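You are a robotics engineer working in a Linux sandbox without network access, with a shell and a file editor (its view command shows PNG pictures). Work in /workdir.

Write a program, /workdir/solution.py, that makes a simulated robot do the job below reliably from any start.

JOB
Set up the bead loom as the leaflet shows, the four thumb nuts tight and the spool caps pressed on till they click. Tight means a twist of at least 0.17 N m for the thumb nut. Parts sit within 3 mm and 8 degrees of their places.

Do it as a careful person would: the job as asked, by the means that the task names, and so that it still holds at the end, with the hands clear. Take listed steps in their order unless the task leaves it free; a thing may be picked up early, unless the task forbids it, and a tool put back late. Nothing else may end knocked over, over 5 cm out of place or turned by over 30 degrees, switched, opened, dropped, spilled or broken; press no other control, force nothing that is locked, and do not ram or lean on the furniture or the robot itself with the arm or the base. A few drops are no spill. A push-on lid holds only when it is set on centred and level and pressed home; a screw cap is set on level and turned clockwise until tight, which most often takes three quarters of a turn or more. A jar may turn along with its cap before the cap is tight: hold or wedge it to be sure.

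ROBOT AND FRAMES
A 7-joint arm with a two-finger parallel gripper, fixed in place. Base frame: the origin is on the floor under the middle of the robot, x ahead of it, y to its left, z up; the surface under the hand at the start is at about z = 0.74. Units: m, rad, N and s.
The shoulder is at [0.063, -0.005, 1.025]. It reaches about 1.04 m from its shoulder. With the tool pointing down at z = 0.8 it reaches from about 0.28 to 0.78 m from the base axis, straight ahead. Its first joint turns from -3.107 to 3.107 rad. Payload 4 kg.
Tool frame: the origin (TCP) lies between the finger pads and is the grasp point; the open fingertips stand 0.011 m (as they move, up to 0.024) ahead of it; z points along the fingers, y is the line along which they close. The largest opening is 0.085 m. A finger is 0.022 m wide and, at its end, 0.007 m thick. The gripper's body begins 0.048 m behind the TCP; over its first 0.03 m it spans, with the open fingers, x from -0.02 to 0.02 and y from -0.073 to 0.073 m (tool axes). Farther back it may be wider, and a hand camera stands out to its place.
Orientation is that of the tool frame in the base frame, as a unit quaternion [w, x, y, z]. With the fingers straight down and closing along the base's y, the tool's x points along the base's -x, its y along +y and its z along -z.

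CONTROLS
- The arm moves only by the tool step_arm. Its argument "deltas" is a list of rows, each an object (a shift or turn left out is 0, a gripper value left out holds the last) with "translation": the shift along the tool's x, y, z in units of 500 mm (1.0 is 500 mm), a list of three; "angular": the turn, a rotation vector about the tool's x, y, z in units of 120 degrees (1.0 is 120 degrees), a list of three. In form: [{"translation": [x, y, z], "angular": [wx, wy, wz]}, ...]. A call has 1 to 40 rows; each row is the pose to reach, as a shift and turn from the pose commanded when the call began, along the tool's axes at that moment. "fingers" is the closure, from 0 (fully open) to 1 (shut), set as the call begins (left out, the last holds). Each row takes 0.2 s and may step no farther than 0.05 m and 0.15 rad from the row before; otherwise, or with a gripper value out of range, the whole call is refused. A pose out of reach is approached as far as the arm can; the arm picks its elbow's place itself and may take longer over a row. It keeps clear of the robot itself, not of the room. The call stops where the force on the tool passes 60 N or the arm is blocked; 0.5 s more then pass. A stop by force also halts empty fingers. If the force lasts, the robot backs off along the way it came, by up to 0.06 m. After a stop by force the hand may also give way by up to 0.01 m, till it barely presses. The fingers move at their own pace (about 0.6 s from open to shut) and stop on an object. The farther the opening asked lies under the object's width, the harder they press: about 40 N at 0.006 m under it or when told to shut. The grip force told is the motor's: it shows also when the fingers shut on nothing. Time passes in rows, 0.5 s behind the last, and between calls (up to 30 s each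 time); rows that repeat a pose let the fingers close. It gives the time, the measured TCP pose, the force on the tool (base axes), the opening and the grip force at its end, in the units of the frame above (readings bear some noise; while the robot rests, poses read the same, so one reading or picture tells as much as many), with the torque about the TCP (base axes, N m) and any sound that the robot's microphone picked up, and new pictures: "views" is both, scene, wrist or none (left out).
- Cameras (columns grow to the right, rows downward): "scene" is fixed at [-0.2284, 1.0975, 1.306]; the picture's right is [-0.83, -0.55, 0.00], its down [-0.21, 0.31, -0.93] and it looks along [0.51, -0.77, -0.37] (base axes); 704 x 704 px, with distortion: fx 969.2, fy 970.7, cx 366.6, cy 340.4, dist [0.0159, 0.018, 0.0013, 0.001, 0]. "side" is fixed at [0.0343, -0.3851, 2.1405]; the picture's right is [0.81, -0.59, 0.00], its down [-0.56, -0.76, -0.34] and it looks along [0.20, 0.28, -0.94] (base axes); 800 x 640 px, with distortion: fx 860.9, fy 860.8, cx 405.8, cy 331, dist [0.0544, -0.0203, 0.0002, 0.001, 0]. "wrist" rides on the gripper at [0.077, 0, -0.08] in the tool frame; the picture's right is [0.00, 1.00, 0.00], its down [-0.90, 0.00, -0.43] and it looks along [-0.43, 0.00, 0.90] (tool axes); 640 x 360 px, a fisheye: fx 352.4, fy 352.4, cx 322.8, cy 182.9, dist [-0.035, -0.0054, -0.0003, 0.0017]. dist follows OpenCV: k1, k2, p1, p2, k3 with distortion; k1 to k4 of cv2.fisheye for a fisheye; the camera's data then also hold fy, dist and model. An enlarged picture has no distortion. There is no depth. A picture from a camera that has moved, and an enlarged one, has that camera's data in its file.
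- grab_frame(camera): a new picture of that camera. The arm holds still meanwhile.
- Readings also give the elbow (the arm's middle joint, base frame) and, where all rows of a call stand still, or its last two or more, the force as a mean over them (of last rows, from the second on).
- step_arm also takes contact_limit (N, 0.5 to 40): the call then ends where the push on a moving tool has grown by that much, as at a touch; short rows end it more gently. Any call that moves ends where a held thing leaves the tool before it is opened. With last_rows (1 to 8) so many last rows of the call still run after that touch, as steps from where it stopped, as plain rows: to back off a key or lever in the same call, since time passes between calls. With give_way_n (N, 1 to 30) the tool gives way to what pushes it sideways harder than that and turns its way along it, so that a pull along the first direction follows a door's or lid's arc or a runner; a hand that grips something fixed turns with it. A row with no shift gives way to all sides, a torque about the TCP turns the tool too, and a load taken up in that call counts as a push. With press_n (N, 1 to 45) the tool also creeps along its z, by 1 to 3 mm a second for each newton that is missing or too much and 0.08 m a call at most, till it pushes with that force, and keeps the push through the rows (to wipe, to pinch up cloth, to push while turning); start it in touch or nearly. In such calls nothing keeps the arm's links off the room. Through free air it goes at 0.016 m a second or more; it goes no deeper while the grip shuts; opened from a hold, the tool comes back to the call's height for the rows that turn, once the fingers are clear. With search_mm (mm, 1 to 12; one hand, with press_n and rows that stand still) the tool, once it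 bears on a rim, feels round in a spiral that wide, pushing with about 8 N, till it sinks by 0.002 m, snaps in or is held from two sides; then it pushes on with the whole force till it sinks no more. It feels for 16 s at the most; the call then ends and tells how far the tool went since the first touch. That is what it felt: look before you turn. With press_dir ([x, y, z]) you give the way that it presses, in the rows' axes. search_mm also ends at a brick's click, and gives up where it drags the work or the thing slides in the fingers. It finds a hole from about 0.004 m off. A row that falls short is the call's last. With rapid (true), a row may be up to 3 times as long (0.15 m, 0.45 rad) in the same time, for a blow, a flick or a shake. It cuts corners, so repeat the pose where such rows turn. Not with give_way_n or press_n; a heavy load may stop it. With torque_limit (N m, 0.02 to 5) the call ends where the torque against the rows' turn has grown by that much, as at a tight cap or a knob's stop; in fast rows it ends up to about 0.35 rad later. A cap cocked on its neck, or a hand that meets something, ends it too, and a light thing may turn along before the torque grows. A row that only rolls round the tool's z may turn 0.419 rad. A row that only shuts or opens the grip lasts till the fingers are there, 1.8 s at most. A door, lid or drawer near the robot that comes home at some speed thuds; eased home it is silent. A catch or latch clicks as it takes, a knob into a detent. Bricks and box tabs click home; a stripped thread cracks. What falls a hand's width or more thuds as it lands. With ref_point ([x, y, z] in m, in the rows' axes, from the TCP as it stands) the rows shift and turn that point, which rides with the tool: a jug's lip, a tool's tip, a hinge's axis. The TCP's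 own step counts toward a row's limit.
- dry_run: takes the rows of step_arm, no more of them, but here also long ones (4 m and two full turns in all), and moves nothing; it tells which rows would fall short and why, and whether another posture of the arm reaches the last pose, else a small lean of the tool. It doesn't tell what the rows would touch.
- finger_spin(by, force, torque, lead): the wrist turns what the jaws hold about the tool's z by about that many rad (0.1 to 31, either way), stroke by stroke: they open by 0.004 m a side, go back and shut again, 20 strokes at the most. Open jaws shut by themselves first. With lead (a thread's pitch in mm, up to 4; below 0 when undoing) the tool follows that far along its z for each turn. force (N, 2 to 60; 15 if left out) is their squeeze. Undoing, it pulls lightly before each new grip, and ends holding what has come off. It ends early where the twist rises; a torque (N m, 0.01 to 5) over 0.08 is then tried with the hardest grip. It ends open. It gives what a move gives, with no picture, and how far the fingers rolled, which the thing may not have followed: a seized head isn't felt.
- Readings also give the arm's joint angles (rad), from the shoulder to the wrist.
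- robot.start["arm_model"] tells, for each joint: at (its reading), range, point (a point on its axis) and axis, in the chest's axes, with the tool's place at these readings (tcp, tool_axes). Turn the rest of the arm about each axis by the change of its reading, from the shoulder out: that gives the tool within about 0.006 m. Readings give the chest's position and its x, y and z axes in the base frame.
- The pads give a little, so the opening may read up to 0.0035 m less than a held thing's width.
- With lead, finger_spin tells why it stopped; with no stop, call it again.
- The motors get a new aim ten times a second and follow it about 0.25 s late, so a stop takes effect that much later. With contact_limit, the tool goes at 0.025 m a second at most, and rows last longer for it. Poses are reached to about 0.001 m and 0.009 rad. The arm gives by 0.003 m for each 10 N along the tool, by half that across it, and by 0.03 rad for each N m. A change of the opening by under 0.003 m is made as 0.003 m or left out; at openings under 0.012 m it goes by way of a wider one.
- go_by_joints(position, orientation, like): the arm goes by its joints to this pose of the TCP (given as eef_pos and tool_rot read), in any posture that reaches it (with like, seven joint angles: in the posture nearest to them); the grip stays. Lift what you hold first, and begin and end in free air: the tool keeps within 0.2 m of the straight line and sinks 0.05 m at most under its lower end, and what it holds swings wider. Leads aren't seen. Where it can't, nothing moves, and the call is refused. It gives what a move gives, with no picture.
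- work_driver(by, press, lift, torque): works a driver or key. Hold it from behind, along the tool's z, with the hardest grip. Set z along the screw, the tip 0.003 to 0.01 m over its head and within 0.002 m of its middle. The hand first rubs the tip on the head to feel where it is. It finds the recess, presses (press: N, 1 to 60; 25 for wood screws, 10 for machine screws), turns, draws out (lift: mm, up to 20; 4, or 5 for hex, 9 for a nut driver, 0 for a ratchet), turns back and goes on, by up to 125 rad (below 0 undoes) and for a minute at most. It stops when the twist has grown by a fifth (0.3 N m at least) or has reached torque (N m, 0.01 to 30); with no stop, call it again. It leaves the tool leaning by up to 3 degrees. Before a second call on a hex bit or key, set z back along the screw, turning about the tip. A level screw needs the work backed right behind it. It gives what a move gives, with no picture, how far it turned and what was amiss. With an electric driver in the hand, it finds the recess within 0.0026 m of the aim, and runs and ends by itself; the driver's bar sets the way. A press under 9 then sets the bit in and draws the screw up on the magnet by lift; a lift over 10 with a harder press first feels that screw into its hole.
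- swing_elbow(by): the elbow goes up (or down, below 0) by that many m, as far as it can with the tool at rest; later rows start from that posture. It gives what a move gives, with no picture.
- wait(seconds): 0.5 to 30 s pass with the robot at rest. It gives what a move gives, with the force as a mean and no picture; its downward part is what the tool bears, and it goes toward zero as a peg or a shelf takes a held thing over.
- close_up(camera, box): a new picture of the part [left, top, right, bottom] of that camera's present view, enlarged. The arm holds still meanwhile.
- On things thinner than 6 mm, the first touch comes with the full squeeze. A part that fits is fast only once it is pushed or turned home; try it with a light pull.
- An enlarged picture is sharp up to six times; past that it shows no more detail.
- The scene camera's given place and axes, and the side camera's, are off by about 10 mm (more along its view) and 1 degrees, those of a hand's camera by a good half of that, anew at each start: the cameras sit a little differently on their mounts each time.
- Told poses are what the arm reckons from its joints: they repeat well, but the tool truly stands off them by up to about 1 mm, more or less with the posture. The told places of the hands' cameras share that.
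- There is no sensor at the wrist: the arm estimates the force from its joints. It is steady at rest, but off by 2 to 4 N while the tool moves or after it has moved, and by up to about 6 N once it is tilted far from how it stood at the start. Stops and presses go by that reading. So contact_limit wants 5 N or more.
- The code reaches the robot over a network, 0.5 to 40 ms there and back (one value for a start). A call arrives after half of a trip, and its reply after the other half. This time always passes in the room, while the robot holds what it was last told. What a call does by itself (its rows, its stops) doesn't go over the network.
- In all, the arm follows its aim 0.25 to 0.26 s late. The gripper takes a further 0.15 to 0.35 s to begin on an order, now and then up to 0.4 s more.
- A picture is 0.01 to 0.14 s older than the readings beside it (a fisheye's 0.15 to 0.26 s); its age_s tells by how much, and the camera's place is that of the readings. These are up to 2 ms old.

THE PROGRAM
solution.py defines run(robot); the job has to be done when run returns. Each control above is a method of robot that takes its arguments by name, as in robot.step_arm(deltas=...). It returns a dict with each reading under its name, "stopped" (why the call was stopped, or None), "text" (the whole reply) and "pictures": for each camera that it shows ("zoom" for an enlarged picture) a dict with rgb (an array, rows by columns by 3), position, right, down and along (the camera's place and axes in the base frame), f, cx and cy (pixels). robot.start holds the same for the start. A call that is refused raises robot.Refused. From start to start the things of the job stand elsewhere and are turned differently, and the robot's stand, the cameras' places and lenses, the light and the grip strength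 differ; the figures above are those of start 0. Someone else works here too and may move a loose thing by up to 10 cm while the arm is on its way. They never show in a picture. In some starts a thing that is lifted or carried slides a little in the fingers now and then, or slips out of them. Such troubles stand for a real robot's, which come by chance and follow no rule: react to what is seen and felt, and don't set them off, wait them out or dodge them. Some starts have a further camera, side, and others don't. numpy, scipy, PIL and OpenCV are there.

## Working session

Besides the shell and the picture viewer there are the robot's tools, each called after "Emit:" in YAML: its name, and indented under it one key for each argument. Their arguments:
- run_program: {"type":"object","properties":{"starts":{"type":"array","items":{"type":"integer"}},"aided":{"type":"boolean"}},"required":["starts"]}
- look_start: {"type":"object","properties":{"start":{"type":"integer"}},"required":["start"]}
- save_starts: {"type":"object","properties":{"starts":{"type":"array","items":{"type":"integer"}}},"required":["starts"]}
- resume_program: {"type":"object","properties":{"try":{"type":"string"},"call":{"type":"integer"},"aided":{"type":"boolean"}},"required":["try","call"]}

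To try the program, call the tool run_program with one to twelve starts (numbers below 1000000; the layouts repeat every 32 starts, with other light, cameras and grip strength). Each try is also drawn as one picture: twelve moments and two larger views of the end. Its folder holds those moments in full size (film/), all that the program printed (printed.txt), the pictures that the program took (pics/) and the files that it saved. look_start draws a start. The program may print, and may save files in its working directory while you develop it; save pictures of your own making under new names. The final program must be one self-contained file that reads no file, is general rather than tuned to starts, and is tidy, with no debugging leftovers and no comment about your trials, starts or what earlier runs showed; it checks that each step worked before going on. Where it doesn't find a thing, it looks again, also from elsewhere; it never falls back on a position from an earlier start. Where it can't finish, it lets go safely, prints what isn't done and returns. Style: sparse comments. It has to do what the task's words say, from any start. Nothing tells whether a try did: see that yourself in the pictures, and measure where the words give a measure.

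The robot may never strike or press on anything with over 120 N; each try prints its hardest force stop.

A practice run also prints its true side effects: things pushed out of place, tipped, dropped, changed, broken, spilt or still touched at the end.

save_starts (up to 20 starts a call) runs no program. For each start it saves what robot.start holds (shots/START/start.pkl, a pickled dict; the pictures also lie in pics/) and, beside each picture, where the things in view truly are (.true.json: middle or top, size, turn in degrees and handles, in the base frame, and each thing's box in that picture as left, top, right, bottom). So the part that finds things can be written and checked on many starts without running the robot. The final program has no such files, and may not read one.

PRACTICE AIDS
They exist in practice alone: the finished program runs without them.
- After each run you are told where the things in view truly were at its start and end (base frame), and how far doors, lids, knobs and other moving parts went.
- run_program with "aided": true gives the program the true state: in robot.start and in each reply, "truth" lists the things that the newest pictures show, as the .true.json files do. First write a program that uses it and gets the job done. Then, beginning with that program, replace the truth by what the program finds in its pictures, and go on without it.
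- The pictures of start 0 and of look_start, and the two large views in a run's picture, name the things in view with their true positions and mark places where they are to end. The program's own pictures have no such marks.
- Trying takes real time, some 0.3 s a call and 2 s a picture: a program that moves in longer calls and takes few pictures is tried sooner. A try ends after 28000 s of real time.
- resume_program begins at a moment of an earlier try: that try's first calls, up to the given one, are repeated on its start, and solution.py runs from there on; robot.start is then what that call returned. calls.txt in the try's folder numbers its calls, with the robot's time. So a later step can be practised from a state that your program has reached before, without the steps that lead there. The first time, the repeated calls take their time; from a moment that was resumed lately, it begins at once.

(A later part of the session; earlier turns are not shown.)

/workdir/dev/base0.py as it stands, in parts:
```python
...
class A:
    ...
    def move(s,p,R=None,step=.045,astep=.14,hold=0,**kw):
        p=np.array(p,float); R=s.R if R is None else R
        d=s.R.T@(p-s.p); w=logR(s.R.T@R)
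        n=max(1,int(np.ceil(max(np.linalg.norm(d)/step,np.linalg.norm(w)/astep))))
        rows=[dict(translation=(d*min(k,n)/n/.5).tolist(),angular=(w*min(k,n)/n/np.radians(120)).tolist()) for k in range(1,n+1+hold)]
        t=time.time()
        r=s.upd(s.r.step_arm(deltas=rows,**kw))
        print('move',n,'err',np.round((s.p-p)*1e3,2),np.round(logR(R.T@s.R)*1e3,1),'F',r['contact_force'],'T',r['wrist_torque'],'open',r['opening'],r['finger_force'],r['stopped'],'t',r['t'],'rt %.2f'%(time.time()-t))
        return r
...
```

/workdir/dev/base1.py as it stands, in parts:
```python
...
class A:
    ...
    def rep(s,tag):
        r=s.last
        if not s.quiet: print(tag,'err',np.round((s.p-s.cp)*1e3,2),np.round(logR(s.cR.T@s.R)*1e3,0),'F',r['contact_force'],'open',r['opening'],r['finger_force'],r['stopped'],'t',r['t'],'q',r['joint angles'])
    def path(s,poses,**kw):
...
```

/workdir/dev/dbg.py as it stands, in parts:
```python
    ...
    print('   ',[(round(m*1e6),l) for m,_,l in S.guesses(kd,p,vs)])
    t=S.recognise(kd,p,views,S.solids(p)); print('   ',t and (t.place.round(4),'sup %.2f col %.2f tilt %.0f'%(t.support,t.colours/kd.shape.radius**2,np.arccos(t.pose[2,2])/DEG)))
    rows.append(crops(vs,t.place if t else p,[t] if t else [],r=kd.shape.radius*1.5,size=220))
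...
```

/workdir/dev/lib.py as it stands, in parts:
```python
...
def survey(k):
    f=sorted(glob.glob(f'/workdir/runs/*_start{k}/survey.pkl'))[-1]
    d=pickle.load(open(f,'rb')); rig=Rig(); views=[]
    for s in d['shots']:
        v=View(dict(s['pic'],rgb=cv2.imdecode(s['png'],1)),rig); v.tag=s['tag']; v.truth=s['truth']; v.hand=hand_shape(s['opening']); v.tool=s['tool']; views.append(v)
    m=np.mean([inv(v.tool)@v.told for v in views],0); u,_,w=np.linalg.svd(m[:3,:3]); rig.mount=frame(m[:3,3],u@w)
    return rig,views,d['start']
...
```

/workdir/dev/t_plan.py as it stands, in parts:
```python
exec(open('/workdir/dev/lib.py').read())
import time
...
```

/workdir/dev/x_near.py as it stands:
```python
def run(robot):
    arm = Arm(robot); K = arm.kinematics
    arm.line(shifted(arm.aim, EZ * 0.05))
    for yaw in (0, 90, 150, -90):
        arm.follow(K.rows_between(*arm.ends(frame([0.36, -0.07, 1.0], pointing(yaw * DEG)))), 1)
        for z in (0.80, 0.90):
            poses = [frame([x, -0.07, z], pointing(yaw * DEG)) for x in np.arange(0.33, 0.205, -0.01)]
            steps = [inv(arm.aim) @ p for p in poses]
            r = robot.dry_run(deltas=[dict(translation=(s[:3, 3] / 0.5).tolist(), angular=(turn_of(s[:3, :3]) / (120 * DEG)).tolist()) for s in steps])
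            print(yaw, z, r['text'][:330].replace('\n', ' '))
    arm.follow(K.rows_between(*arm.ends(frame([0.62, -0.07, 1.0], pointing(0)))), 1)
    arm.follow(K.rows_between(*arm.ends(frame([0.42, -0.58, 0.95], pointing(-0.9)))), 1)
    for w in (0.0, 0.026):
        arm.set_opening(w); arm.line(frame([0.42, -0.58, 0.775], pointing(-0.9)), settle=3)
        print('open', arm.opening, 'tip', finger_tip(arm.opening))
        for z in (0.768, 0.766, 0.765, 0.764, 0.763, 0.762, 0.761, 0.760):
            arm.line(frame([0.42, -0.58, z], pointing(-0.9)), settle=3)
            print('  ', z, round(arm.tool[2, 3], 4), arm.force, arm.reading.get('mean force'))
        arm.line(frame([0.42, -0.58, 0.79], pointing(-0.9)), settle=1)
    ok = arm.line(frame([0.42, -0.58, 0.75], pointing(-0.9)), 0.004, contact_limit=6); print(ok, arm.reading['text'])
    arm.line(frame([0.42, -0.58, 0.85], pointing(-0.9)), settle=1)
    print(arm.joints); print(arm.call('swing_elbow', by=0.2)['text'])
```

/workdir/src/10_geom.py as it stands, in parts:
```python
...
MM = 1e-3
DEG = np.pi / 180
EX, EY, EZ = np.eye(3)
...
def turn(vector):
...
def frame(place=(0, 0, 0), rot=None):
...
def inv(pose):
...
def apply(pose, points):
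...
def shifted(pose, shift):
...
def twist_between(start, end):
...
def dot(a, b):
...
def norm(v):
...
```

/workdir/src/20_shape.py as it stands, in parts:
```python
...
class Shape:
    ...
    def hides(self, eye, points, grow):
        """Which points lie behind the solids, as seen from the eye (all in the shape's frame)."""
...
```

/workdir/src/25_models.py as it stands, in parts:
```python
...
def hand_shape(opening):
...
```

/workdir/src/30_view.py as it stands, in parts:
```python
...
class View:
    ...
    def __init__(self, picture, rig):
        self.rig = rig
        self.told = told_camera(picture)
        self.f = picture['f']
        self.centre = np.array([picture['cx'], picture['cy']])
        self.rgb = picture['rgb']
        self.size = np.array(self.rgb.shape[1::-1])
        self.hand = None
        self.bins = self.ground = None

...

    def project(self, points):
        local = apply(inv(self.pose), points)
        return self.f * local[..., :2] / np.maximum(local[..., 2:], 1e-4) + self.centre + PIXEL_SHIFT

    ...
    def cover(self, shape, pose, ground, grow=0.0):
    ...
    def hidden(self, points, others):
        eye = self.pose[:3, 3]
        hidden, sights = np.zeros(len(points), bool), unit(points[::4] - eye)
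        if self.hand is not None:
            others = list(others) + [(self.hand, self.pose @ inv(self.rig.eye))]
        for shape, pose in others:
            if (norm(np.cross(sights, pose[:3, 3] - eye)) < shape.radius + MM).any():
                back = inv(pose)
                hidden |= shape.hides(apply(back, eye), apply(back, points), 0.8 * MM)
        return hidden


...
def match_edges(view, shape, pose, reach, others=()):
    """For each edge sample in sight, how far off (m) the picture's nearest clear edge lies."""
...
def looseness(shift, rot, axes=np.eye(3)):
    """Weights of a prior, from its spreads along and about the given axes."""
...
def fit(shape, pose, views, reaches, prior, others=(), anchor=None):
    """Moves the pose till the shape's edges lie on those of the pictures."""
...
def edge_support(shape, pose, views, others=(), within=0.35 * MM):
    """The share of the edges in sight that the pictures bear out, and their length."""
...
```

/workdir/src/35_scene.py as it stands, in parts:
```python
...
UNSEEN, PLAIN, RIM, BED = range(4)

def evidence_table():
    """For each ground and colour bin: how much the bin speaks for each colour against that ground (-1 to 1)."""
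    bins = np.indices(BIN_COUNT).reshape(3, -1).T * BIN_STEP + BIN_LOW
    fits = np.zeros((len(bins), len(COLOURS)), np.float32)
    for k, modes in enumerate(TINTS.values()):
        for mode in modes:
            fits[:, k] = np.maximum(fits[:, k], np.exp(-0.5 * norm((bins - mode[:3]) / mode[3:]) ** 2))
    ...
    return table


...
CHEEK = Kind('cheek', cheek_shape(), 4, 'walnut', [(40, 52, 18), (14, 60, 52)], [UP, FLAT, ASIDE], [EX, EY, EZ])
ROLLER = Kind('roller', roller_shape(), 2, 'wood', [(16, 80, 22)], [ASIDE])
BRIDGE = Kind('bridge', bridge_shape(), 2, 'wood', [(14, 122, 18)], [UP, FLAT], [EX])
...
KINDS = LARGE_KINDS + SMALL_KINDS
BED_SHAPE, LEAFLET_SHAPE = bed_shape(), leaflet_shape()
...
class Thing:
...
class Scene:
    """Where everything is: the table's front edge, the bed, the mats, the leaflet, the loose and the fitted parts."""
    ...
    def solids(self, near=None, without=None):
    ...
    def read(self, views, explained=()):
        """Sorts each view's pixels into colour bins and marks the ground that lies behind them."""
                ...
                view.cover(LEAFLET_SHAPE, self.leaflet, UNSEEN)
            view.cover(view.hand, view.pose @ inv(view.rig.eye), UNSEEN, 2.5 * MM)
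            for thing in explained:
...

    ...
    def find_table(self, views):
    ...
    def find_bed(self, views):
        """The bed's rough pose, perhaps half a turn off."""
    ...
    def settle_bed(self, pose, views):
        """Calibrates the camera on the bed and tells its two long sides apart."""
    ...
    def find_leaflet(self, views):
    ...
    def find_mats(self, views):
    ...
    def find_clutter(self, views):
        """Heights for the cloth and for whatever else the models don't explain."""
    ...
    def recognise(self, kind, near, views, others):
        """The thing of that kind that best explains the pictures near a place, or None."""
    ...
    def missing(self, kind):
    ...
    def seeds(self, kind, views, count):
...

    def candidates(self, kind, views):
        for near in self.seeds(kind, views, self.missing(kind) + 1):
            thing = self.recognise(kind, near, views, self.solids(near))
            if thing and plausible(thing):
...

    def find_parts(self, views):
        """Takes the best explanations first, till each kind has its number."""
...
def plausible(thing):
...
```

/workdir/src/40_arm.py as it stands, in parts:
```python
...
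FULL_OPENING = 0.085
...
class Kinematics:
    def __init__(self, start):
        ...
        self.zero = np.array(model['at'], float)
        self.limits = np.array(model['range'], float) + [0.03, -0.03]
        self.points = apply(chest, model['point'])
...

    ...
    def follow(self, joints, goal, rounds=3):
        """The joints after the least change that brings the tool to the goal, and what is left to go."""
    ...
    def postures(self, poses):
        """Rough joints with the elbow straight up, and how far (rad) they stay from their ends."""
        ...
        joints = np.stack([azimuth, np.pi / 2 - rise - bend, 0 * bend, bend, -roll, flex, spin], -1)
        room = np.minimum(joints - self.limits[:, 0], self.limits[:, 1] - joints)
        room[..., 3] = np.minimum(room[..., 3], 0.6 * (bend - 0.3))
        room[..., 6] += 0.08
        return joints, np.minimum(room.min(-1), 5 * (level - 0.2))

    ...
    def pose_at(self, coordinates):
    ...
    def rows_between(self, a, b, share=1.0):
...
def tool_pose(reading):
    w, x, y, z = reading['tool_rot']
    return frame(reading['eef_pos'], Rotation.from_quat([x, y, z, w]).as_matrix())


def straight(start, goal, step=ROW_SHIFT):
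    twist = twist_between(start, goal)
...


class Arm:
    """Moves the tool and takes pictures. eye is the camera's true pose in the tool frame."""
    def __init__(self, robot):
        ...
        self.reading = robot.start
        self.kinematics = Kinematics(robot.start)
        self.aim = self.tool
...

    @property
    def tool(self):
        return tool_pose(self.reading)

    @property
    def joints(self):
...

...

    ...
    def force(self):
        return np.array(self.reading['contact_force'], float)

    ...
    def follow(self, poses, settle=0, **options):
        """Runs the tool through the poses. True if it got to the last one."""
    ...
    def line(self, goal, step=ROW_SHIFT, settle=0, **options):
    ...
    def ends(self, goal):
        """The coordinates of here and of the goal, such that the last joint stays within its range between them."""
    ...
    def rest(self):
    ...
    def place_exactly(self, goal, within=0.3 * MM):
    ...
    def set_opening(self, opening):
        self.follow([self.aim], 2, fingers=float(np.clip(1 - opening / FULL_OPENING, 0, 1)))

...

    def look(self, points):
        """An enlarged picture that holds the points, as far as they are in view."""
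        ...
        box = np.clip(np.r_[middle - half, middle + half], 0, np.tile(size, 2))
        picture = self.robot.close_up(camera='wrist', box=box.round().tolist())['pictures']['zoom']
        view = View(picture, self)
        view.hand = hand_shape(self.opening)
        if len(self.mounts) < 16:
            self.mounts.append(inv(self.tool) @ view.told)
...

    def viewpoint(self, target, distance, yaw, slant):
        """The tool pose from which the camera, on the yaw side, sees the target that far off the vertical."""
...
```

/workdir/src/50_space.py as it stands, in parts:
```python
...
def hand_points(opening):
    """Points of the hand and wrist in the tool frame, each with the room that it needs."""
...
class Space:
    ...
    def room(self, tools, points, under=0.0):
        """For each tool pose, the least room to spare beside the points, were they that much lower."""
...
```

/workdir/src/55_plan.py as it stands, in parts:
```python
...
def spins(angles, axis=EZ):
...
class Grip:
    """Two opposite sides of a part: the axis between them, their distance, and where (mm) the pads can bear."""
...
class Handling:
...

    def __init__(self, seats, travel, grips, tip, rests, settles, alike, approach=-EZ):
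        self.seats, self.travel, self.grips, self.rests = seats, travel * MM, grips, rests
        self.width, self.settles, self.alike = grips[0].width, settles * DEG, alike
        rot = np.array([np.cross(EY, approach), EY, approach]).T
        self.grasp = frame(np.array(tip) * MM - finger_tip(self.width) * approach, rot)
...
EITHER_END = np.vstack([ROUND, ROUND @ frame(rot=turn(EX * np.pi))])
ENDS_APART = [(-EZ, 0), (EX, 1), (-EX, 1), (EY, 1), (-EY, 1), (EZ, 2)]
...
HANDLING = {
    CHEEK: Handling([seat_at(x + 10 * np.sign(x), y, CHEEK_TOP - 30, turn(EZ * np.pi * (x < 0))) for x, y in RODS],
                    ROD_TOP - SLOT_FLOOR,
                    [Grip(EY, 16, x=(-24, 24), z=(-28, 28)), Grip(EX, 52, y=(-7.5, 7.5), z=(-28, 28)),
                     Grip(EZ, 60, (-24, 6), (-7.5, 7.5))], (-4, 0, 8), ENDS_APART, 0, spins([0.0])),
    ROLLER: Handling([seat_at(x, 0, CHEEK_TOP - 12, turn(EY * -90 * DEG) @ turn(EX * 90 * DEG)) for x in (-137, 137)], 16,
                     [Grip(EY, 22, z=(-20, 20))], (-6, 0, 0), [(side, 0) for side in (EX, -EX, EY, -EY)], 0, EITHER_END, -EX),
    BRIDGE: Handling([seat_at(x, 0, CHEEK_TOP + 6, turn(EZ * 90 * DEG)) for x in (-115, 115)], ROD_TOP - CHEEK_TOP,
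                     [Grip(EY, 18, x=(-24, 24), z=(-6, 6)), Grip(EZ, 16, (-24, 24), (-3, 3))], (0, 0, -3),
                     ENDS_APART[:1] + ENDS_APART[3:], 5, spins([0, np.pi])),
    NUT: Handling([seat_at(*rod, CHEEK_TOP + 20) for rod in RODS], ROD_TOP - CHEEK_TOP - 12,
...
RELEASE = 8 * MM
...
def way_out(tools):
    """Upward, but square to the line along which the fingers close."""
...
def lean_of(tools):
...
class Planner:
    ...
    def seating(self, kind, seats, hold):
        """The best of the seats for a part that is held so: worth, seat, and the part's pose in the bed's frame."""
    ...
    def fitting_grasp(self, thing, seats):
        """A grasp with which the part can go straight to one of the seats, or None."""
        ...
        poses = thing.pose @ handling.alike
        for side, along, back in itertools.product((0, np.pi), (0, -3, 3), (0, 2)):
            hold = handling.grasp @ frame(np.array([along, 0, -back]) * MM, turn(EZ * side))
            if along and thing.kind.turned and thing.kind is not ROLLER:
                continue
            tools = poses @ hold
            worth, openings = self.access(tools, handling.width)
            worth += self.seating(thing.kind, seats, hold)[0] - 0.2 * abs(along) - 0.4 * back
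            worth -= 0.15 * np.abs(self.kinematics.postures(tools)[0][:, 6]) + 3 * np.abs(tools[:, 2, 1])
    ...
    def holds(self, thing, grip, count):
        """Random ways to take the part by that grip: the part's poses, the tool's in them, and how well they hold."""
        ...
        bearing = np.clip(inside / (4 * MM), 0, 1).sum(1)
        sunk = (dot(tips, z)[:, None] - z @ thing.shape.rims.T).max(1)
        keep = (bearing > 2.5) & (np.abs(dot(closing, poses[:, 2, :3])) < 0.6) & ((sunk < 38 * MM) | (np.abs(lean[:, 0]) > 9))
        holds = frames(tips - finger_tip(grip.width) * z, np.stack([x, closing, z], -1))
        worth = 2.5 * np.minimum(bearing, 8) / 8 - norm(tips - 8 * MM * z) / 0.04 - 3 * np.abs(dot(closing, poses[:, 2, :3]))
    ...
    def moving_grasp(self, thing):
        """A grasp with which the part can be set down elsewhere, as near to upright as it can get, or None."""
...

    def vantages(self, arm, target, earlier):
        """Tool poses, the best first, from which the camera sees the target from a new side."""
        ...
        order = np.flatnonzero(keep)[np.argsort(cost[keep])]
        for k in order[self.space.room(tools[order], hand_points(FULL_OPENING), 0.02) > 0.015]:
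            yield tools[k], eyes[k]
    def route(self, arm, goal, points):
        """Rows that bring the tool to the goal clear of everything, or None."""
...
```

```bash
cd /workdir && python3 - <<'E'
s=open('src/40_arm.py').read()
s=s.replace("+ [0.03, -0.03]","+ [0.008, -0.008]")
s=s.replace('''        room = np.minimum(joints - self.limits[:, 0], self.limits[:, 1] - joints)
        room[..., 3] = np.minimum(room[..., 3], 0.6 * (bend - 0.3))
        room[..., 6] += 0.08
        return joints, np.minimum(room.min(-1), 5 * (level - 0.2))''','''        room = np.minimum(joints - self.limits[:, 0], self.limits[:, 1] - joints) - 0.03
        room[..., 3] = np.minimum(3 * (self.limits[3, 1] - bend), 0.6 * (bend - 0.3))
        return joints, np.minimum(room.min(-1), 5 * (level - 0.17))''')
s=s.replace('''        view.hand = hand_shape(self.opening)
''','''        view.hand, view.load = hand_shape(self.opening), list(load)
''').replace("def look(self, points):","def look(self, points, load=()):")
s=s.replace('''        picture = self.robot.close_up(camera='wrist', box=box.round().tolist())['pictures']['zoom']
''','''        return self.close_up(box.round().tolist(), load)

    def close_up(self, box, load=()):
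        picture = self.robot.close_up(camera='wrist', box=box)['pictures']['zoom']
''')
s=s.replace('''        self.follow([self.aim], 2, fingers=float(np.clip(1 - opening / FULL_OPENING, 0, 1)))''','''        self.follow([self.aim], 2, fingers=closure(opening))''')
s=s.replace('''def straight(start''','''def closure(opening):
    return float(np.clip(1 - opening / FULL_OPENING, 0, 1))


def straight(start''')
open('src/40_arm.py','w').write(s)
s=open('src/30_view.py').read()
s=s.replace("        self.hand = None\n","        self.hand, self.load = None, []\n")
s=s.replace('''        if self.hand is not None:
            others = list(others) + [(self.hand, self.pose @ inv(self.rig.eye))]
        for shape, pose in others:''','''        carried = [(shape, self.tool @ pose) for shape, pose in [(self.hand, np.eye(4))] + self.load]
        for shape, pose in list(others) + carried:''')
s=s.replace('''    def project(self, points):''','''    @property
    def tool(self):
        return self.pose @ inv(self.rig.eye)

    def project(self, points):''')
open('src/30_view.py','w').write(s)
s=open('src/35_scene.py').read()
s=s.replace("view.cover(view.hand, view.pose @ inv(view.rig.eye), UNSEEN","view.cover(view.hand, view.tool, UNSEEN")
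open('src/35_scene.py','w').write(s)
s=open('dev/lib.py').read()
s=s.replace("v.tool=s['tool']","v.told_tool=s['tool']").replace("inv(v.tool)@v.told","inv(v.told_tool)@v.told")
open('dev/lib.py','w').write(s)
s=open('src/55_plan.py').read()
s=s.replace('''        sunk = (dot(tips, z)[:, None] - z @ thing.shape.rims.T).max(1)
        keep = (bearing > 2.5) & (np.abs(dot(closing, poses[:, 2, :3])) < 0.6) & ((sunk < 38 * MM) | (np.abs(lean[:, 0]) > 9))
''','''        sunk, aside = (dot(tips, axis)[:, None] - axis @ thing.shape.rims.T for axis in (z, x))
        in_palm = (sunk > np.where(np.abs(aside) < 25 * MM, 38 * MM, 95 * MM)).any(1)
        keep = (bearing > 2.5) & (np.abs(dot(closing, poses[:, 2, :3])) < 0.6) & ~in_palm
''')
s=s.replace("[Grip(EY, 18, x=(-24, 24), z=(-6, 6)),","[Grip(EY, 18, x=(-42, 42), z=(-6, 6)),")
s=s.replace('''        for side, along, back in itertools.product((0, np.pi), (0, -3, 3), (0, 2)):
            hold = handling.grasp @ frame(np.array([along, 0, -back]) * MM, turn(EZ * side))
            if along and thing.kind.turned and thing.kind is not ROLLER:
                continue
            tools = poses @ hold
''','''        for side, (along, back, lean) in itertools.product((0, np.pi), handling.variants):
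            hold = handling.grasp @ frame(np.array([along, 0, -back]) * MM, turn(EY * lean * DEG) @ turn(EZ * side))
            tools = poses @ hold
''')
s=s.replace("- 0.2 * abs(along) - 0.4 * back","- 0.05 * abs(along) - 0.4 * back - 0.08 * abs(lean)")
s=s.replace('''settles, alike, approach=-EZ):''','''settles, alike, approach=-EZ, alongs=(0,), leans=(0,)):''')
s=s.replace('''        rot = np.array([np.cross(EY, approach)''','''        self.variants = list(itertools.product(alongs, (0, 2), leans))
        rot = np.array([np.cross(EY, approach)''')
s=s.replace("(-4, 0, 8), ENDS_APART, 0, spins([0.0])),","(-4, 0, 8), ENDS_APART, 0, spins([0.0]),\n                    alongs=(0, -12, 10), leans=(0, -6, 6, -12, 12)),")
s=s.replace("0, EITHER_END, -EX),","0, EITHER_END, -EX,\n                     alongs=(0, -10, 10)),")
s=s.replace("5, spins([0, np.pi])),","5, spins([0, np.pi]), alongs=(0, -10, 10)),")
s=s.replace("def vantages(self, arm, target, earlier):","def vantages(self, arm, target, earlier, points):").replace("hand_points(FULL_OPENING), 0.02) > 0.015","points, 0.02) > 0.015")
open('src/55_plan.py','w').write(s)
E
cat > src/60_job.py <<'E'


# ---------------------------------------------------------------- the job

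SURVEY_HEIGHT = 1.10
SQUEEZE = 7 * MM
BALL = np.array(list(itertools.product((-1, 1), repeat=3))) * 0.75


class Trouble(Exception):
    """Something isn't as expected, so the table has to be looked over again."""


class Job:
    def __init__(self, robot):
        self.arm = Arm(robot)
        self.random = np.random.default_rng(0)
        self.scene = self.held = None
        self.planners = {}

    # ------------------------------------------------------------ moving

    def planner(self, without=None):
        scene = self.scene
        key = b''.join(pose.round(3).tobytes() for _, pose in scene.solids(without=without))
        if key not in self.planners:
            self.planners = dict(list(self.planners.items())[-3:])
            self.planners[key] = Planner(self.arm.kinematics, scene, self.random, without)
        return self.planners[key]

    def outline(self, opening=None):
        """Points of the hand and of what it holds."""
        points = [hand_points(self.arm.opening)] + [hand_points(opening)] * (opening is not None) if opening else [hand_points(self.arm.opening)]
        if self.held:
            rims = apply(self.held.pose, self.held.shape.rims)
            points.append(np.c_[rims, np.full(len(rims), MM)])
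        return np.vstack(points)

    def try_going(self, goal, opening=None):
        arm = self.arm
        if abs(arm.joints[2]) > 0.6:
            arm.call('swing_elbow', by=0.3)
        rows = self.planner().route(arm, goal, self.outline(opening))
        if rows is None:
            return False
        if not arm.follow(rows, 2, **({} if opening is None else dict(fingers=closure(opening)))):
            raise Trouble('a move fell short')
        return True

    def go(self, goal, opening=None):
        if not self.try_going(goal, opening):
            raise Trouble('no free way')

    def feel_down(self, goal, limit=6):
        """Goes gently toward the goal. Tells how far above it the tool ends."""
        self.arm.line(goal, 0.005, contact_limit=limit)
        return self.arm.tool[2, 3] - goal[2, 3]

    def let_go(self, width):
        arm = self.arm
        arm.set_opening(min(width + RELEASE, FULL_OPENING))
        self.held = None
        arm.line(shifted(arm.aim, 0.05 * way_out(arm.aim)), 0.015)

    # ------------------------------------------------------------ looking

    def sweep(self, shift):
        arm, views = self.arm, []
        for yaw, azimuths in ((90, np.linspace(62, -40, 6)), (-90, np.linspace(-62, 40, 6))):
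            for azimuth in azimuths:
                goal = arm.kinematics.pose_at([0.52 + shift, azimuth * DEG, SURVEY_HEIGHT, 0, 0, yaw * DEG])
                if not views and self.scene:
                    self.go(goal, FULL_OPENING)
                elif not views:
                    arm.line(shifted(arm.aim, (SURVEY_HEIGHT - arm.aim[2, 3]) * EZ), fingers=0.0)
                arm.follow(arm.kinematics.rows_between(*arm.ends(goal)), 2)
                views += [arm.close_up(box) for box in ([70, 0, 330, 260], [316, 0, 576, 260])]
        return views

    def circle_bed(self):
        arm, views = self.arm, []
        middle = self.scene.bed[:3, 3] + 0.03 * EZ
        for yaw, slant in ((-2.7, 35), (-1.5, 5), (-1.5, 38), (0.0, 0), (1.5, 38), (2.7, 5)):
            for distance in (0.36, 0.42):
                goal = arm.viewpoint(middle, distance, np.arctan2(middle[1], middle[0]) + yaw, slant * DEG)
                clear = self.planner().space.room(goal[None], self.outline(), 0.04)[0] > 0.04
                if clear and arm.kinematics.postures(goal)[1] > 0.03 and self.try_going(goal):
                    views += [arm.close_up(box) for box in ([90, 0, 340, 250], [306, 0, 556, 250])]
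                    break
        return views

    def survey(self, shift=0.0):
        """Looks the whole table over."""
        wide = self.sweep(shift)
        scene = Scene(wide)
        scene.fitted = self.scene.fitted if self.scene else []
        scene.find_table(wide)
        scene.bed = scene.find_bed(wide)
        if scene.bed is None:
            raise Trouble('the bed is not in sight')
        scene.find_leaflet(wide)
        self.scene, self.planners = scene, {}
        views = wide + self.circle_bed()
        if scene.settle_bed(scene.bed, views) < 0.45:
            raise Trouble('the bed is not clear to see')
        scene.find_table(wide)
        scene.find_leaflet(wide)
        scene.find_mats(wide)
        scene.find_clutter(wide)
        scene.find_parts(views)
        scene.find_clutter(wide)
        self.planners = {}

    def views_around(self, place, radius, others, count=2):
        """Close pictures of a place from different sides."""
        views = []
        for _ in range(count):
            vantages = self.planner().vantages(self.arm, place, views, self.outline())
            for tool, eye in itertools.islice(vantages, 60):
                marks = place + 0.5 * radius * BALL * [1, 1, 0.3]
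                hidden = np.any([shape.hides(apply(inv(pose), eye), apply(inv(pose), marks), 0) for shape, pose in others], 0)
                if hidden.mean() < 0.2 and self.try_going(tool):
                    views.append(self.arm.look(place + (radius + 22 * MM) * BALL))
                    break
        return views

    def inspect(self, thing):
        """Finds a loose thing anew from close by."""
        scene = self.scene
        others = scene.solids(thing.place, thing)
        views = self.views_around(thing.place, thing.shape.radius, others)
        scene.read(views, [other for other in scene.things if other is not thing])
        found = scene.recognise(thing.kind, thing.place, views, others)
        if not (found and plausible(found)):
            found = max(scene.candidates(thing.kind, views, thing), key=lambda other: other.merit, default=None)
        if found is None:
            raise Trouble(f'the {thing.kind.name} is not where it was')
        thing.pose, thing.support, thing.seen = found.pose, found.support, True

    def see_held(self):
        """Finds how the part lies between the fingers."""
        held, shape = self.held, self.held.shape
        view = self.arm.look(apply(self.arm.tool @ held.pose, shape.rims * (1 + 6 * MM / shape.radius)))
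        tool = view.tool
        firm = looseness(np.array([2, 0.3, 0.8]) * MM, [0.008, 0.04, 0.008], tool[:3, :3])
        pose = fit(shape, tool @ held.pose, [view], [1.5, 1, 0.7, 0.5, 0.35, 0.3], firm)
        held.pose, held.support = inv(tool) @ pose, edge_support(shape, pose, [view])[0]

    def track_bed(self, views):
        scene = self.scene
        others = scene.solids()[:-1]
        bed = fit(BED_SHAPE, scene.bed, views, [3, 2, 1.5, 1, 0.6, 0.4, 0.3], looseness([4 * MM, 4 * MM, MM], [0.002, 0.002, 0.03]), others)
        if edge_support(BED_SHAPE, bed, views, others)[0] < 0.45:
            raise Trouble('the bed is not where it was')
        scene.bed = bed

    # ------------------------------------------------------------ handling

    def pick(self, thing, grasp):
        arm, shape = self.arm, thing.shape
        way = way_out(grasp.pose @ grasp.hold)
        self.go(shifted(grasp.pose @ grasp.hold, 0.05 * way), grasp.opening)
        view = arm.look(thing.place + (shape.radius + 12 * MM) * BALL)
        others = self.scene.solids(thing.place, thing)
        pose = fit(shape, grasp.pose, [view], [2, 1.5, 1, 0.7, 0.5], looseness([1.5 * MM, 1.5 * MM, 0.6 * MM], 0.01), others)
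        thing.seen = False
        if edge_support(shape, pose, [view], others)[0] < 0.6 * thing.support:
            return False
        goal = pose @ grasp.hold
        arm.line(shifted(goal, 0.04 * way))
        if self.feel_down(goal) < 2.5 * MM:
            arm.set_opening(grasp.width - SQUEEZE)
            if -4 * MM < arm.opening - grasp.width < 2 * MM:
                self.scene.loose.remove(thing)
                self.held = Thing(thing.kind, inv(arm.tool) @ pose)
                self.held.pose[1, 3] = inv(grasp.hold)[1, 3]
                self.held.pose[:3, :3] = grasp.hold[:3, :3].T
                arm.line(shifted(arm.aim, 0.05 * way), 0.02)
                return True
            arm.set_opening(grasp.opening)
        arm.line(shifted(arm.aim, 0.05 * way), 0.015)
        return False

    def set_down(self, grasp):
        held = self.held
        self.go(shifted(grasp.down, 0.03 * EZ))
        self.feel_down(grasp.down)
        self.arm.rest()
        self.scene.loose.append(Thing(held.kind, self.arm.tool @ held.pose))
        self.let_go(grasp.width)

    def line_up(self, seats):
        """Brings the held part over the best of the seats. Gives its pose there, in the bed's frame."""
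        arm, held, handling = self.arm, self.held, HANDLING[self.held.kind]
        _, _, target = self.planner().seating(held.kind, seats, inv(held.pose))
        if target is None:
            raise Trouble('no seat is in reach')
        mouth = shifted(self.scene.bed @ target @ inv(held.pose), handling.travel * EZ)
        for rise in np.arange(0.015, 0.12, 0.01):
            stops = np.array([shifted(mouth, rise * EZ + side * mouth[:3, 1]) for side in (0.025, 0, -0.025)])
            if (self.planner().space.room(stops, self.outline(), 0.008) > 0.006).all():
                break
        sides = sorted(stops[::2], key=lambda stop: norm(stop[:3, 3] - arm.tool[:3, 3]))
        around = self.scene.bed[:3, 3] * EZ + mouth[:3, 3] * [1, 1, 0] + [0.1, 0.1, 0.06] * BALL + 0.06 * EZ
        self.go(sides[0])
        views = [arm.look(around, [(held.shape, held.pose)])]
        arm.line(sides[1], settle=2)
        views.append(arm.look(around, [(held.shape, held.pose)]))
        self.track_bed(views)
        self.see_held()
        mouth = shifted(self.scene.bed @ target @ inv(held.pose), handling.travel * EZ)
        arm.line(shifted(mouth, rise * EZ))
        self.feel_down(shifted(mouth, 4 * MM * EZ))
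        arm.place_exactly(shifted(mouth, 4 * MM * EZ))
        return target

    def slide_home(self, target):
        """Lowers the held part into its seat. True if it got there."""
        arm = self.arm
        depth = arm.tool[2, 3] - (self.scene.bed @ target @ inv(self.held.pose))[2, 3]
        left = self.feel_down(shifted(arm.aim, -(depth + 1.5 * MM) * EZ)) - 1.5 * MM
        return left < 1.5 * MM

    def fit_held(self, seats):
        held = self.held
        for _ in range(3):
            target = self.line_up(seats)
            above = shifted(self.arm.aim, 0.01 * EZ)
            if self.slide_home(target):
                self.scene.fitted.append((held.kind, target))
                self.let_go(HANDLING[held.kind].width)
                return
            self.arm.line(above, 0.015)
        raise Trouble(f'the {held.kind.name} does not go in')

    def open_seats(self, kind):
        taken = [pose[:3, 3] for other, pose in self.scene.fitted if other is kind]
        return [seat for seat in HANDLING[kind].seats if all(norm(seat[:3, 3] - place) > 0.02 for place in taken)]

    def best_grasp(self, things, seats):
        for plan in (lambda thing: self.planner(thing).fitting_grasp(thing, seats), lambda thing: self.planner(thing).moving_grasp(thing)):
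            options = [(thing, grasp) for thing in things for grasp in [plan(thing)] if grasp]
            if options:
                return max(options, key=lambda option: option[1].worth)
        return None, None

    def advance(self, kind):
        """Brings one part of that kind a step nearer to its seat."""
        seats = self.open_seats(kind)
        things = [thing for thing in self.scene.loose if thing.kind is kind]
        if not things:
            raise Trouble(f'no {kind.name} is in sight')
        thing = self.best_grasp(things, seats)[0] or things[0]
        self.inspect(thing)
        grasp = self.best_grasp([thing], seats)[1]
        if grasp is None:
            raise Trouble(f'the {kind.name} cannot be grasped')
        if self.pick(thing, grasp):
            if grasp.down is None:
                self.fit_held(seats)
            else:
                self.set_down(grasp)

    def work(self):
        self.survey()
        for kind in HANDLING:
            while self.open_seats(kind):
                self.advance(kind)


def run(robot):
    Job(robot).work()
E
python3 - <<'E'
s=open('/workdir/src/35_scene.py').read()
s=s.replace('''    def candidates(self, kind, views):
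        for near in self.seeds(kind, views, self.missing(kind) + 1):
            thing = self.recognise(kind, near, views, self.solids(near))''','''    def candidates(self, kind, views, without=None):
        for near in self.seeds(kind, views, self.missing(kind) + 1):
            thing = self.recognise(kind, near, views, self.solids(near, without))''')
open('/workdir/src/35_scene.py','w').write(s)
s=open('/workdir/src/60_job.py').read()
s=s.replace("points = [hand_points(self.arm.opening)] + [hand_points(opening)] * (opening is not None) if opening else [hand_points(self.arm.opening)]","points = [hand_points(width) for width in (self.arm.opening, opening) if width is not None]")
s=s.replace("thing.pose, thing.support, thing.seen = found.pose, found.support, True","thing.pose, thing.support = found.pose, found.support").replace("        thing.seen = False\n","")
open('/workdir/src/60_job.py','w').write(s)
E
cat > dev/trace.py <<'E'


# ---- dev tracing (not in the final file)
import pickle, time, os, sys, traceback
LOG = open('log.txt', 'w')
class Proxy:
    def __init__(s, robot): s._r = robot; s.n = 0; s.start = robot.start; s.Refused = robot.Refused; s.t = 0; s.truth = None
    def __getattr__(s, name):
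        f = getattr(s._r, name)
        def call(**k):
            s.n += 1; r = f(**k); s.t = r.get('t', s.t); s.truth = r.get('truth', s.truth)
            if name not in ('close_up', 'dry_run'):
                extra = [l for l in r['text'].split('\n') if not l.startswith(('t:', 'eef_pos', 'tool_rot', 'contact_force', 'wrist_torque', 'opening', 'finger_force', 'joint', 'elbow', 'chest', 'mean', 'truth'))]
                if extra and any(extra): log('   !', name, ' | '.join(extra)[:260], 'F', r.get('contact_force'), 'w', r.get('opening'))
            return r
        return call
P = None
def f3(v): return '(' + ' '.join('%.1f' % x for x in np.ravel(v)) + ')'
def log(*a): print('%d %.0f' % (P.n, P.t), *a, file=LOG, flush=True)
def delta(a, b, axes=np.eye(3)):
    t = twist_between(a, b); return f3(axes.T @ t[:3] * 1e3) + f3(axes.T @ t[3:] / DEG)
def overlay(name, shape, pose, views, others=()):
    ims = []
    for v in views[:3]:
        im = v.rgb[..., ::-1].copy(); m = match_edges(v, shape, pose, .5 * MM, others)
        if m is not None:
            for p, c, o in zip(m['pixels'], m['clear'], m['offsets']):
                cv2.circle(im, tuple(p.round().astype(int).tolist()), 1, (0, 255, 0) if c > .5 and abs(o) < max(.35 * MM, m['pixel']) else (0, 0, 255), -1)
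        ims.append(cv2.resize(im, (480, 480), interpolation=cv2.INTER_AREA))
    if ims: cv2.imwrite('o%04d_%s.jpg' % (P.n, name), np.hstack(ims))
LAST = []
def wrap_method(cls, name, after, before=lambda *a, **k: None):
    if not hasattr(cls, name): return
    f = getattr(cls, name)
    def g(*a, **k):
        b = before(*a, **k)
        try: r = f(*a, **k)
        except Exception as e:
            if not getattr(e, 'logged', 0): log('XX', name, repr(e)); e.logged = 1
            raise
        after(b, r, *a, **k); return r
    setattr(cls, name, g)
def tilt(p): return round(np.arccos(np.clip(p[2, 2], -1, 1)) / DEG)
def keep_view(b, r, *a, **k): LAST.append(r); del LAST[:-4]
wrap_method(Arm, 'close_up', keep_view)
def a_inspect(b, r, job, thing):
    log('inspect', thing.kind.name, f3(thing.place * 1e3), 'tilt', tilt(thing.pose), 'moved', f3((thing.place - b[:3, 3]) * 1e3), 'sup %.2f' % thing.support)
    overlay('inspect', thing.shape, thing.pose, LAST[-2:])
wrap_method(Job, 'inspect', a_inspect, lambda job, thing: thing.pose.copy())
def a_pick(b, r, job, thing, g):
    log('pick', r, 'lean %.0f' % (lean_of(g.pose @ g.hold) / DEG), 'down' if g.down is not None else 'fit', 'w %.1f/%.1f' % (job.arm.opening * 1e3, g.width * 1e3), 'F', job.arm.reading['finger_force'], 'q3 %.2f' % job.arm.joints[2])
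    if not r: overlay('pick', thing.shape, g.pose, LAST[-1:])
wrap_method(Job, 'pick', a_pick)
def a_held(b, r, job):
    log('held', delta(b, job.held.pose), 'sup %.2f' % job.held.support); overlay('held', job.held.shape, LAST[-1].tool @ job.held.pose, LAST[-1:])
wrap_method(Job, 'see_held', a_held, lambda job: job.held.pose.copy())
def a_bed(b, r, job, views):
    o = job.scene.solids()[:-1]
    log('bed', delta(b, job.scene.bed), 'sup %.2f' % edge_support(BED_SHAPE, job.scene.bed, views, o)[0]); overlay('bed', BED_SHAPE, job.scene.bed, views, o)
wrap_method(Job, 'track_bed', a_bed, lambda job, views: job.scene.bed.copy())
def a_slide(b, r, job, target, *a):
    log('slide', r, 'off', delta(job.scene.bed @ target @ inv(job.held.pose), job.arm.tool, job.arm.tool[:3, :3]), 'F', f3(job.arm.force - b))
wrap_method(Job, 'slide_home', a_slide, lambda job, *a: job.arm.force)
def a_survey(b, r, job, *a):
    log('survey n', len(job.scene.loose), 'fix', delta(np.eye(4), job.arm.fix), 'bed', f3(job.scene.bed[:3, 3] * 1e3)); checkpoint(job)
wrap_method(Job, 'survey', a_survey)
def checkpoint(job):
    s = job.scene; a = job.arm
    d = dict(scene={k: v for k, v in s.__dict__.items() if k not in ('evidence', 'loose', 'fitted', 'mats')}, loose=[(t.kind.name, t.pose) for t in s.loose],
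             fitted=[(k.name, p) for k, p in s.fitted], arm={k: v for k, v in a.__dict__.items() if k not in ('robot', 'reading', 'kinematics')}, kin=a.kinematics.__dict__,
             held=job.held and (job.held.kind.name, job.held.pose))
    import zlib
    open('state%04d.pkl' % P.n, 'wb').write(zlib.compress(pickle.dumps(d), 1))
wrap_method(Job, 'advance', lambda b, r, job, kind: (log('-- done', kind.name, len(job.scene.fitted)), checkpoint(job)))
def restore(robot, path):
    import zlib
    d = pickle.loads(zlib.decompress(open(path, 'rb').read())); K = {k.name: k for k in KINDS}
    kin = Kinematics.__new__(Kinematics); kin.__dict__ = d['kin']
    arm = Arm.__new__(Arm); arm.__dict__ = dict(d['arm'], robot=robot, reading=robot.start, kinematics=kin)
    old = Arm.__init__, Arm.__new__
    Arm.__init__ = lambda self, robot: self.__dict__.update(arm.__dict__); job = Job(robot); Arm.__init__ = old[0]
    s = Scene.__new__(Scene); s.__dict__ = dict(d['scene'], evidence=evidence_table(), mats=[], loose=[Thing(K[n], p) for n, p in d['loose']], fitted=[(K[n], p) for n, p in d['fitted']])
    job.scene = s; job.held = d['held'] and Thing(K[d['held'][0]], d['held'][1])
    return job
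real_run = run
def run(robot):
    global P
    P = Proxy(robot); t0 = time.process_time()
    try: experiment(P)
    except Exception: log(traceback.format_exc()); print(traceback.format_exc()[-400:])
    log('cpu %.0f' % (time.process_time() - t0))
def experiment(robot): real_run(robot)
E
cat > /tmp/x.py <<'E'
def experiment(robot):
    job = Job(robot); job.survey()
    for kind in (CHEEK, ROLLER, BRIDGE):
        for _ in range(8):
            if job.open_seats(kind): job.advance(kind)
E
./build.sh dev/trace.py /tmp/x.py; OMP_NUM_THREADS=1 python3 dev/t_plan.py 24 26 31
```

```text
1891 solution.py
24 14 spool 90>180(180) l44/45 d0.2 c12; cap 180>90(100) l21/58 d0.2 c12; cap 90>0(20) l12/57 d0.2 c12
26 14 cheek 0>0(0) l22/22 d0.2 c12; STUCK bridge [([0.688, -0.452, 0.754], 2)] seats [[0.59, -0.19]]; nut 68>0(9) l1/57 d0.2 c12; spool 90>0(0) l38/51 d0.2 c12; tin 23>0(0) l12/9 d0.2 c12
31 12 spool 90>180(180) l41/48 d0.2 c12; cap 1>0(0) l18/17 d0.2 c12
```

Emit:
run_program:
  starts: [28]

```text
start 28: the program ran to its end; ended at 369 s after 277 calls; force stops 0; side effects: none; picture: runs/012_start28/film.png
truly, at the start (base frame, m): loom bed middle [0.433, 0.035, 0.791], turned 178.0 degrees; loom cheek middle [0.374, 0.445, 0.779], turned -7.0 degrees; loom cheek middle [0.595, 0.185, 0.77], turned 36.0 degrees; loom cheek middle [0.52, 0.398, 0.779], turned 131.0 degrees; loom cheek middle [0.635, 0.277, 0.77], turned -172.0 degrees; warp roller middle [0.447, 0.353, 0.76], turned -179.0 degrees; spring bridge middle [0.583, -0.338, 0.757], turned 37.0 degrees; black thread spool middle [0.305, -0.321, 0.765], turned 169.0 degrees; teal seed bead tin middle [0.289, 0.291, 0.757], turned -30.0 degrees; warp roller middle [0.393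, 0.352, 0.76], turned -179.0 degrees; spring bridge middle [0.511, -0.285, 0.757], turned -180.0 degrees; white thread spool middle [0.348, -0.197, 0.765], turned -179.0 degrees; red seed bead tin middle [0.374, 0.242, 0.757], turned -95.0 degrees; thumb nut middle [0.499, -0.13, 0.748], turned 75.0 degrees; thumb nut middle [0.472, -0.245, 0.757], turned -162.0 degrees; thumb nut middle [0.454, -0.312, 0.757], turned 90.0 degrees
truly, at the end (base frame, m): loom bed middle [0.433, 0.035, 0.791], turned 178.0 degrees; loom cheek middle [0.561, 0.081, 0.789], turned -2.0 degrees; loom cheek middle [0.557, -0.02, 0.789], turned -2.0 degrees; loom cheek middle [0.307, -0.01, 0.789], turned 178.0 degrees; loom cheek middle [0.311, 0.09, 0.789], turned 178.0 degrees; warp roller middle [0.297, 0.041, 0.807], turned 178.0 degrees; spring bridge middle [0.549, 0.031, 0.827], turned 178.0 degrees; black thread spool middle [0.305, -0.321, 0.765], turned 169.0 degrees; teal seed bead tin middle [0.288, 0.291, 0.757], turned -30.0 degrees; warp roller middle [0.57, 0.029, 0.807], turned 178.0 degrees; spring bridge middle [0.319, 0.039, 0.827], turned -2.0 degrees; white thread spool middle [0.348, -0.197, 0.765], turned -179.0 degrees; red seed bead tin middle [0.373, 0.242, 0.757], turned -95.0 degrees; thumb nut middle [0.499, -0.13, 0.748], turned 75.0 degrees; thumb nut middle [0.472, -0.245, 0.757], turned -162.0 degrees; thumb nut middle [0.454, -0.312, 0.757], turned 90.0 degrees
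```

```bash
cd /workdir && cut -c1-200 runs/012_start28/log.txt | grep -v "stopped in row" ; ls runs/012_start28 | head -80 | tr '\n' ' '; du -sh runs/012_start28
```

```text
54 51    ! swing_elbow out of reach, approached as far as the arm can: row 1 F [0.4, -0.1, 0.4] w 0.0851
57 54 survey n 18 fix (-4.5 -2.3 -2.1)(0.6 0.4 0.0) bed (434.9 35.8 739.3)
58 78    ! swing_elbow out of reach, approached as far as the arm can: row 1 F [0.0, -0.2, 0.9] w 0.0851
62 82 inspect cheek (596.1 184.1 769.4) tilt 0 moved (-0.4 -1.7 -0.2) sup 0.78
68 91 pick True lean 0 fit w 15.8/16.0 F 19.4 q3 0.45
72 95 bed (-0.2 -1.6 -0.5)(-0.0 -0.0 -0.0) sup 0.76
73 95 held (-0.8 -0.0 0.2)(-0.3 -0.5 -0.1) sup 0.79
80 106 slide False off (-0.4 -0.5 -4.1)(-0.0 -0.1 -0.1) F (0.3 2.5 -0.9)
82 110    ! swing_elbow out of reach, approached as far as the arm can: row 1 F [0.7, 1.5, 0.0] w 0.0158
86 113 bed (0.1 0.7 1.0)(-0.0 -0.0 0.0) sup 0.78
87 113 held (-0.4 0.0 0.2)(-0.0 0.0 -0.2) sup 0.84
94 120 slide False off (1.1 -1.0 -80.1)(-0.3 0.3 -0.3) F (-0.1 -0.8 0.1)
99 124 bed (0.3 -0.2 0.4)(-0.0 -0.0 0.0) sup 0.75
100 124 held (-0.2 0.0 0.1)(0.0 -0.6 -0.1) sup 0.83
107 135 slide True off (-0.9 0.4 1.4)(-0.2 -0.3 0.0) F (-1.5 1.0 1.0)
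109 138 -- done cheek 1
113 145 inspect cheek (635.8 277.2 768.8) tilt 0 moved (-0.8 -1.2 -0.4) sup 0.81
119 153 pick True lean 0 fit w 15.8/16.0 F 19.8 q3 0.04
123 158 bed (-0.3 1.1 -0.3)(-0.0 0.0 -0.1) sup 0.78
124 158 held (-0.4 -0.1 -0.0)(-0.3 -0.4 -0.0) sup 0.83
130 168 slide True off (-0.2 0.5 0.7)(-0.0 -0.0 0.0) F (-0.4 -1.1 1.9)
132 170 -- done cheek 2
136 177 inspect cheek (375.0 445.2 778.1) tilt 0 moved (-0.3 -0.5 -0.1) sup 0.81
142 185 pick True lean 0 fit w 15.8/16.0 F 19.6 q3 0.05
146 190 bed (-0.1 -0.6 -0.9)(-0.0 0.0 0.0) sup 0.76
147 190 held (-0.3 -0.0 0.0)(-0.4 0.1 -0.1) sup 0.81
154 200 slide True off (-0.4 0.1 0.3)(-0.1 -0.0 -0.3) F (-4.2 -1.9 1.1)
156 203 -- done cheek 3
160 209 inspect cheek (520.7 398.2 778.4) tilt 0 moved (-0.0 -1.1 0.0) sup 0.81
166 220 pick True lean 0 fit w 15.8/16.0 F 19.3 q3 0.26
170 224 bed (-0.1 0.3 0.8)(0.1 0.0 -0.1) sup 0.80
171 224 held (-0.7 -0.2 0.4)(0.2 -0.6 -0.3) sup 0.83
178 236 slide True off (-0.0 0.2 0.3)(0.1 0.2 0.1) F (0.2 0.6 -0.2)
180 238 -- done cheek 4
184 245 inspect roller (393.6 352.8 759.9) tilt 90 moved (-0.5 -0.4 -0.2) sup 0.58
190 253 pick True lean 0 fit w 22.1/22.0 F 18.8 q3 -0.27
194 258 bed (-0.0 -0.5 0.1)(-0.0 -0.0 -0.0) sup 0.74
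195 258 held (-0.2 -0.1 0.4)(0.0 0.4 -0.1) sup 0.73
200 265 slide True off (-0.1 0.1 0.9)(-0.0 0.1 0.1) F (0.2 -0.2 3.4)
202 268 -- done roller 5
206 273 inspect roller (446.4 352.0 758.9) tilt 90 moved (-1.7 -1.8 -1.2) sup 0.68
212 281 pick True lean 0 fit w 21.5/22.0 F 18.4 q3 -0.22
216 286 bed (0.3 -0.1 0.4)(-0.1 -0.0 0.1) sup 0.79
217 286 held (-0.1 -0.1 -0.1)(-0.0 1.0 -0.4) sup 0.64
224 295 slide True off (0.7 -0.2 0.6)(-0.0 0.1 0.1) F (0.2 -1.4 1.5)
226 298 -- done roller 6
230 304 inspect bridge (511.8 -285.7 754.9) tilt 0 moved (-1.6 -1.3 0.8) sup 0.77
237 316 pick True lean 0 fit w 18.2/18.0 F 20.4 q3 0.62
238 317    ! swing_elbow out of reach, approached as far as the arm can: row 1 F [-1.1, 0.2, 1.5] w 0.0182
243 325 bed (-0.2 0.3 0.1)(-0.0 -0.0 -0.1) sup 0.87
244 325 held (-0.2 -0.1 0.6)(-0.0 0.2 -0.2) sup 0.82
251 333 slide True off (0.1 0.5 0.3)(0.1 -0.1 0.3) F (1.0 -0.7 2.6)
253 336 -- done bridge 7
257 343 inspect bridge (583.5 -338.2 753.6) tilt 1 moved (-2.3 -0.3 1.2) sup 0.83
263 351 pick True lean 1 fit w 18.2/18.0 F 19.9 q3 0.18
267 357 bed (0.1 -0.5 -0.8)(-0.0 -0.0 -0.0) sup 0.76
268 357 held (-0.2 -0.1 0.0)(-0.0 -0.1 -0.2) sup 0.82
275 366 slide True off (-0.7 -0.2 0.9)(-0.2 0.2 0.6) F (-1.8 1.3 3.8)
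277 369 -- done bridge 8
277 369 cpu 45
calls.txt film film.png log.txt o0062_inspect.jpg o0072_bed.jpg o0073_held.jpg o0086_bed.jpg o0087_held.jpg o0099_bed.jpg o0100_held.jpg o0113_inspect.jpg o0123_bed.jpg o0124_held.jpg o0136_inspect.jpg o0146_bed.jpg o0147_held.jpg o0160_inspect.jpg o0170_bed.jpg o0171_held.jpg o0184_inspect.jpg o0194_bed.jpg o0195_held.jpg o0206_inspect.jpg o0216_bed.jpg o0217_held.jpg o0230_inspect.jpg o0243_bed.jpg o0244_held.jpg o0257_inspect.jpg o0267_bed.jpg o0268_held.jpg pics printed.txt solution.py state0057.pkl state0109.pkl state0132.pkl state0156.pkl state0180.pkl state0202.pkl state0226.pkl state0253.pkl state0277.pkl 66M	runs/012_start28
```

```bash
cd /workdir/runs/012_start28 && grep "stopped in row" log.txt | sed 's/the force on the tool changed by as much as was asked; the commanded pose now lies on the row.s line, as far along as the tool got//' | cut -c1-150; sed -n 74,82p calls.txt | cut -c1-150; python3 - <<'E'
import cv2,numpy as np
R=lambda f: cv2.imread(f)
a=np.hstack([R('o0072_bed.jpg'),R('o0073_held.jpg')]); b=np.hstack([R('o0194_bed.jpg'),R('o0195_held.jpg')]); c=np.hstack([R('o0243_bed.jpg'),R('o0244_held.jpg')])
cv2.imwrite('/tmp/s.png',np.vstack([a,b,c]))
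E
```

```text
80 106    ! step_arm stopped in row 18:  F [0.8, 0.4, -0.6] w 0.0158
94 120    ! step_arm stopped in row 3:  F [1.0, 0.3, 1.2] w 0.0158
107 135    ! step_arm stopped in row 18:  F [-1.9, 1.0, 1.4] w 0.0158
130 168    ! step_arm stopped in row 18:  F [0.1, 0.3, 2.5] w 0.0158
178 236    ! step_arm stopped in row 18:  F [0.1, 0.7, 0.6] w 0.0158
224 295    ! step_arm stopped in row 5:  F [-0.6, -0.9, 2.7] w 0.0215
74 96.3 s step_arm
75 97.4 s step_arm
76 98.5 s step_arm
77 99.7 s step_arm
78 100.8 s step_arm
79 101.9 s step_arm
80 106.2 s step_arm
81 108.2 s step_arm
82 110.2 s swing_elbow
```

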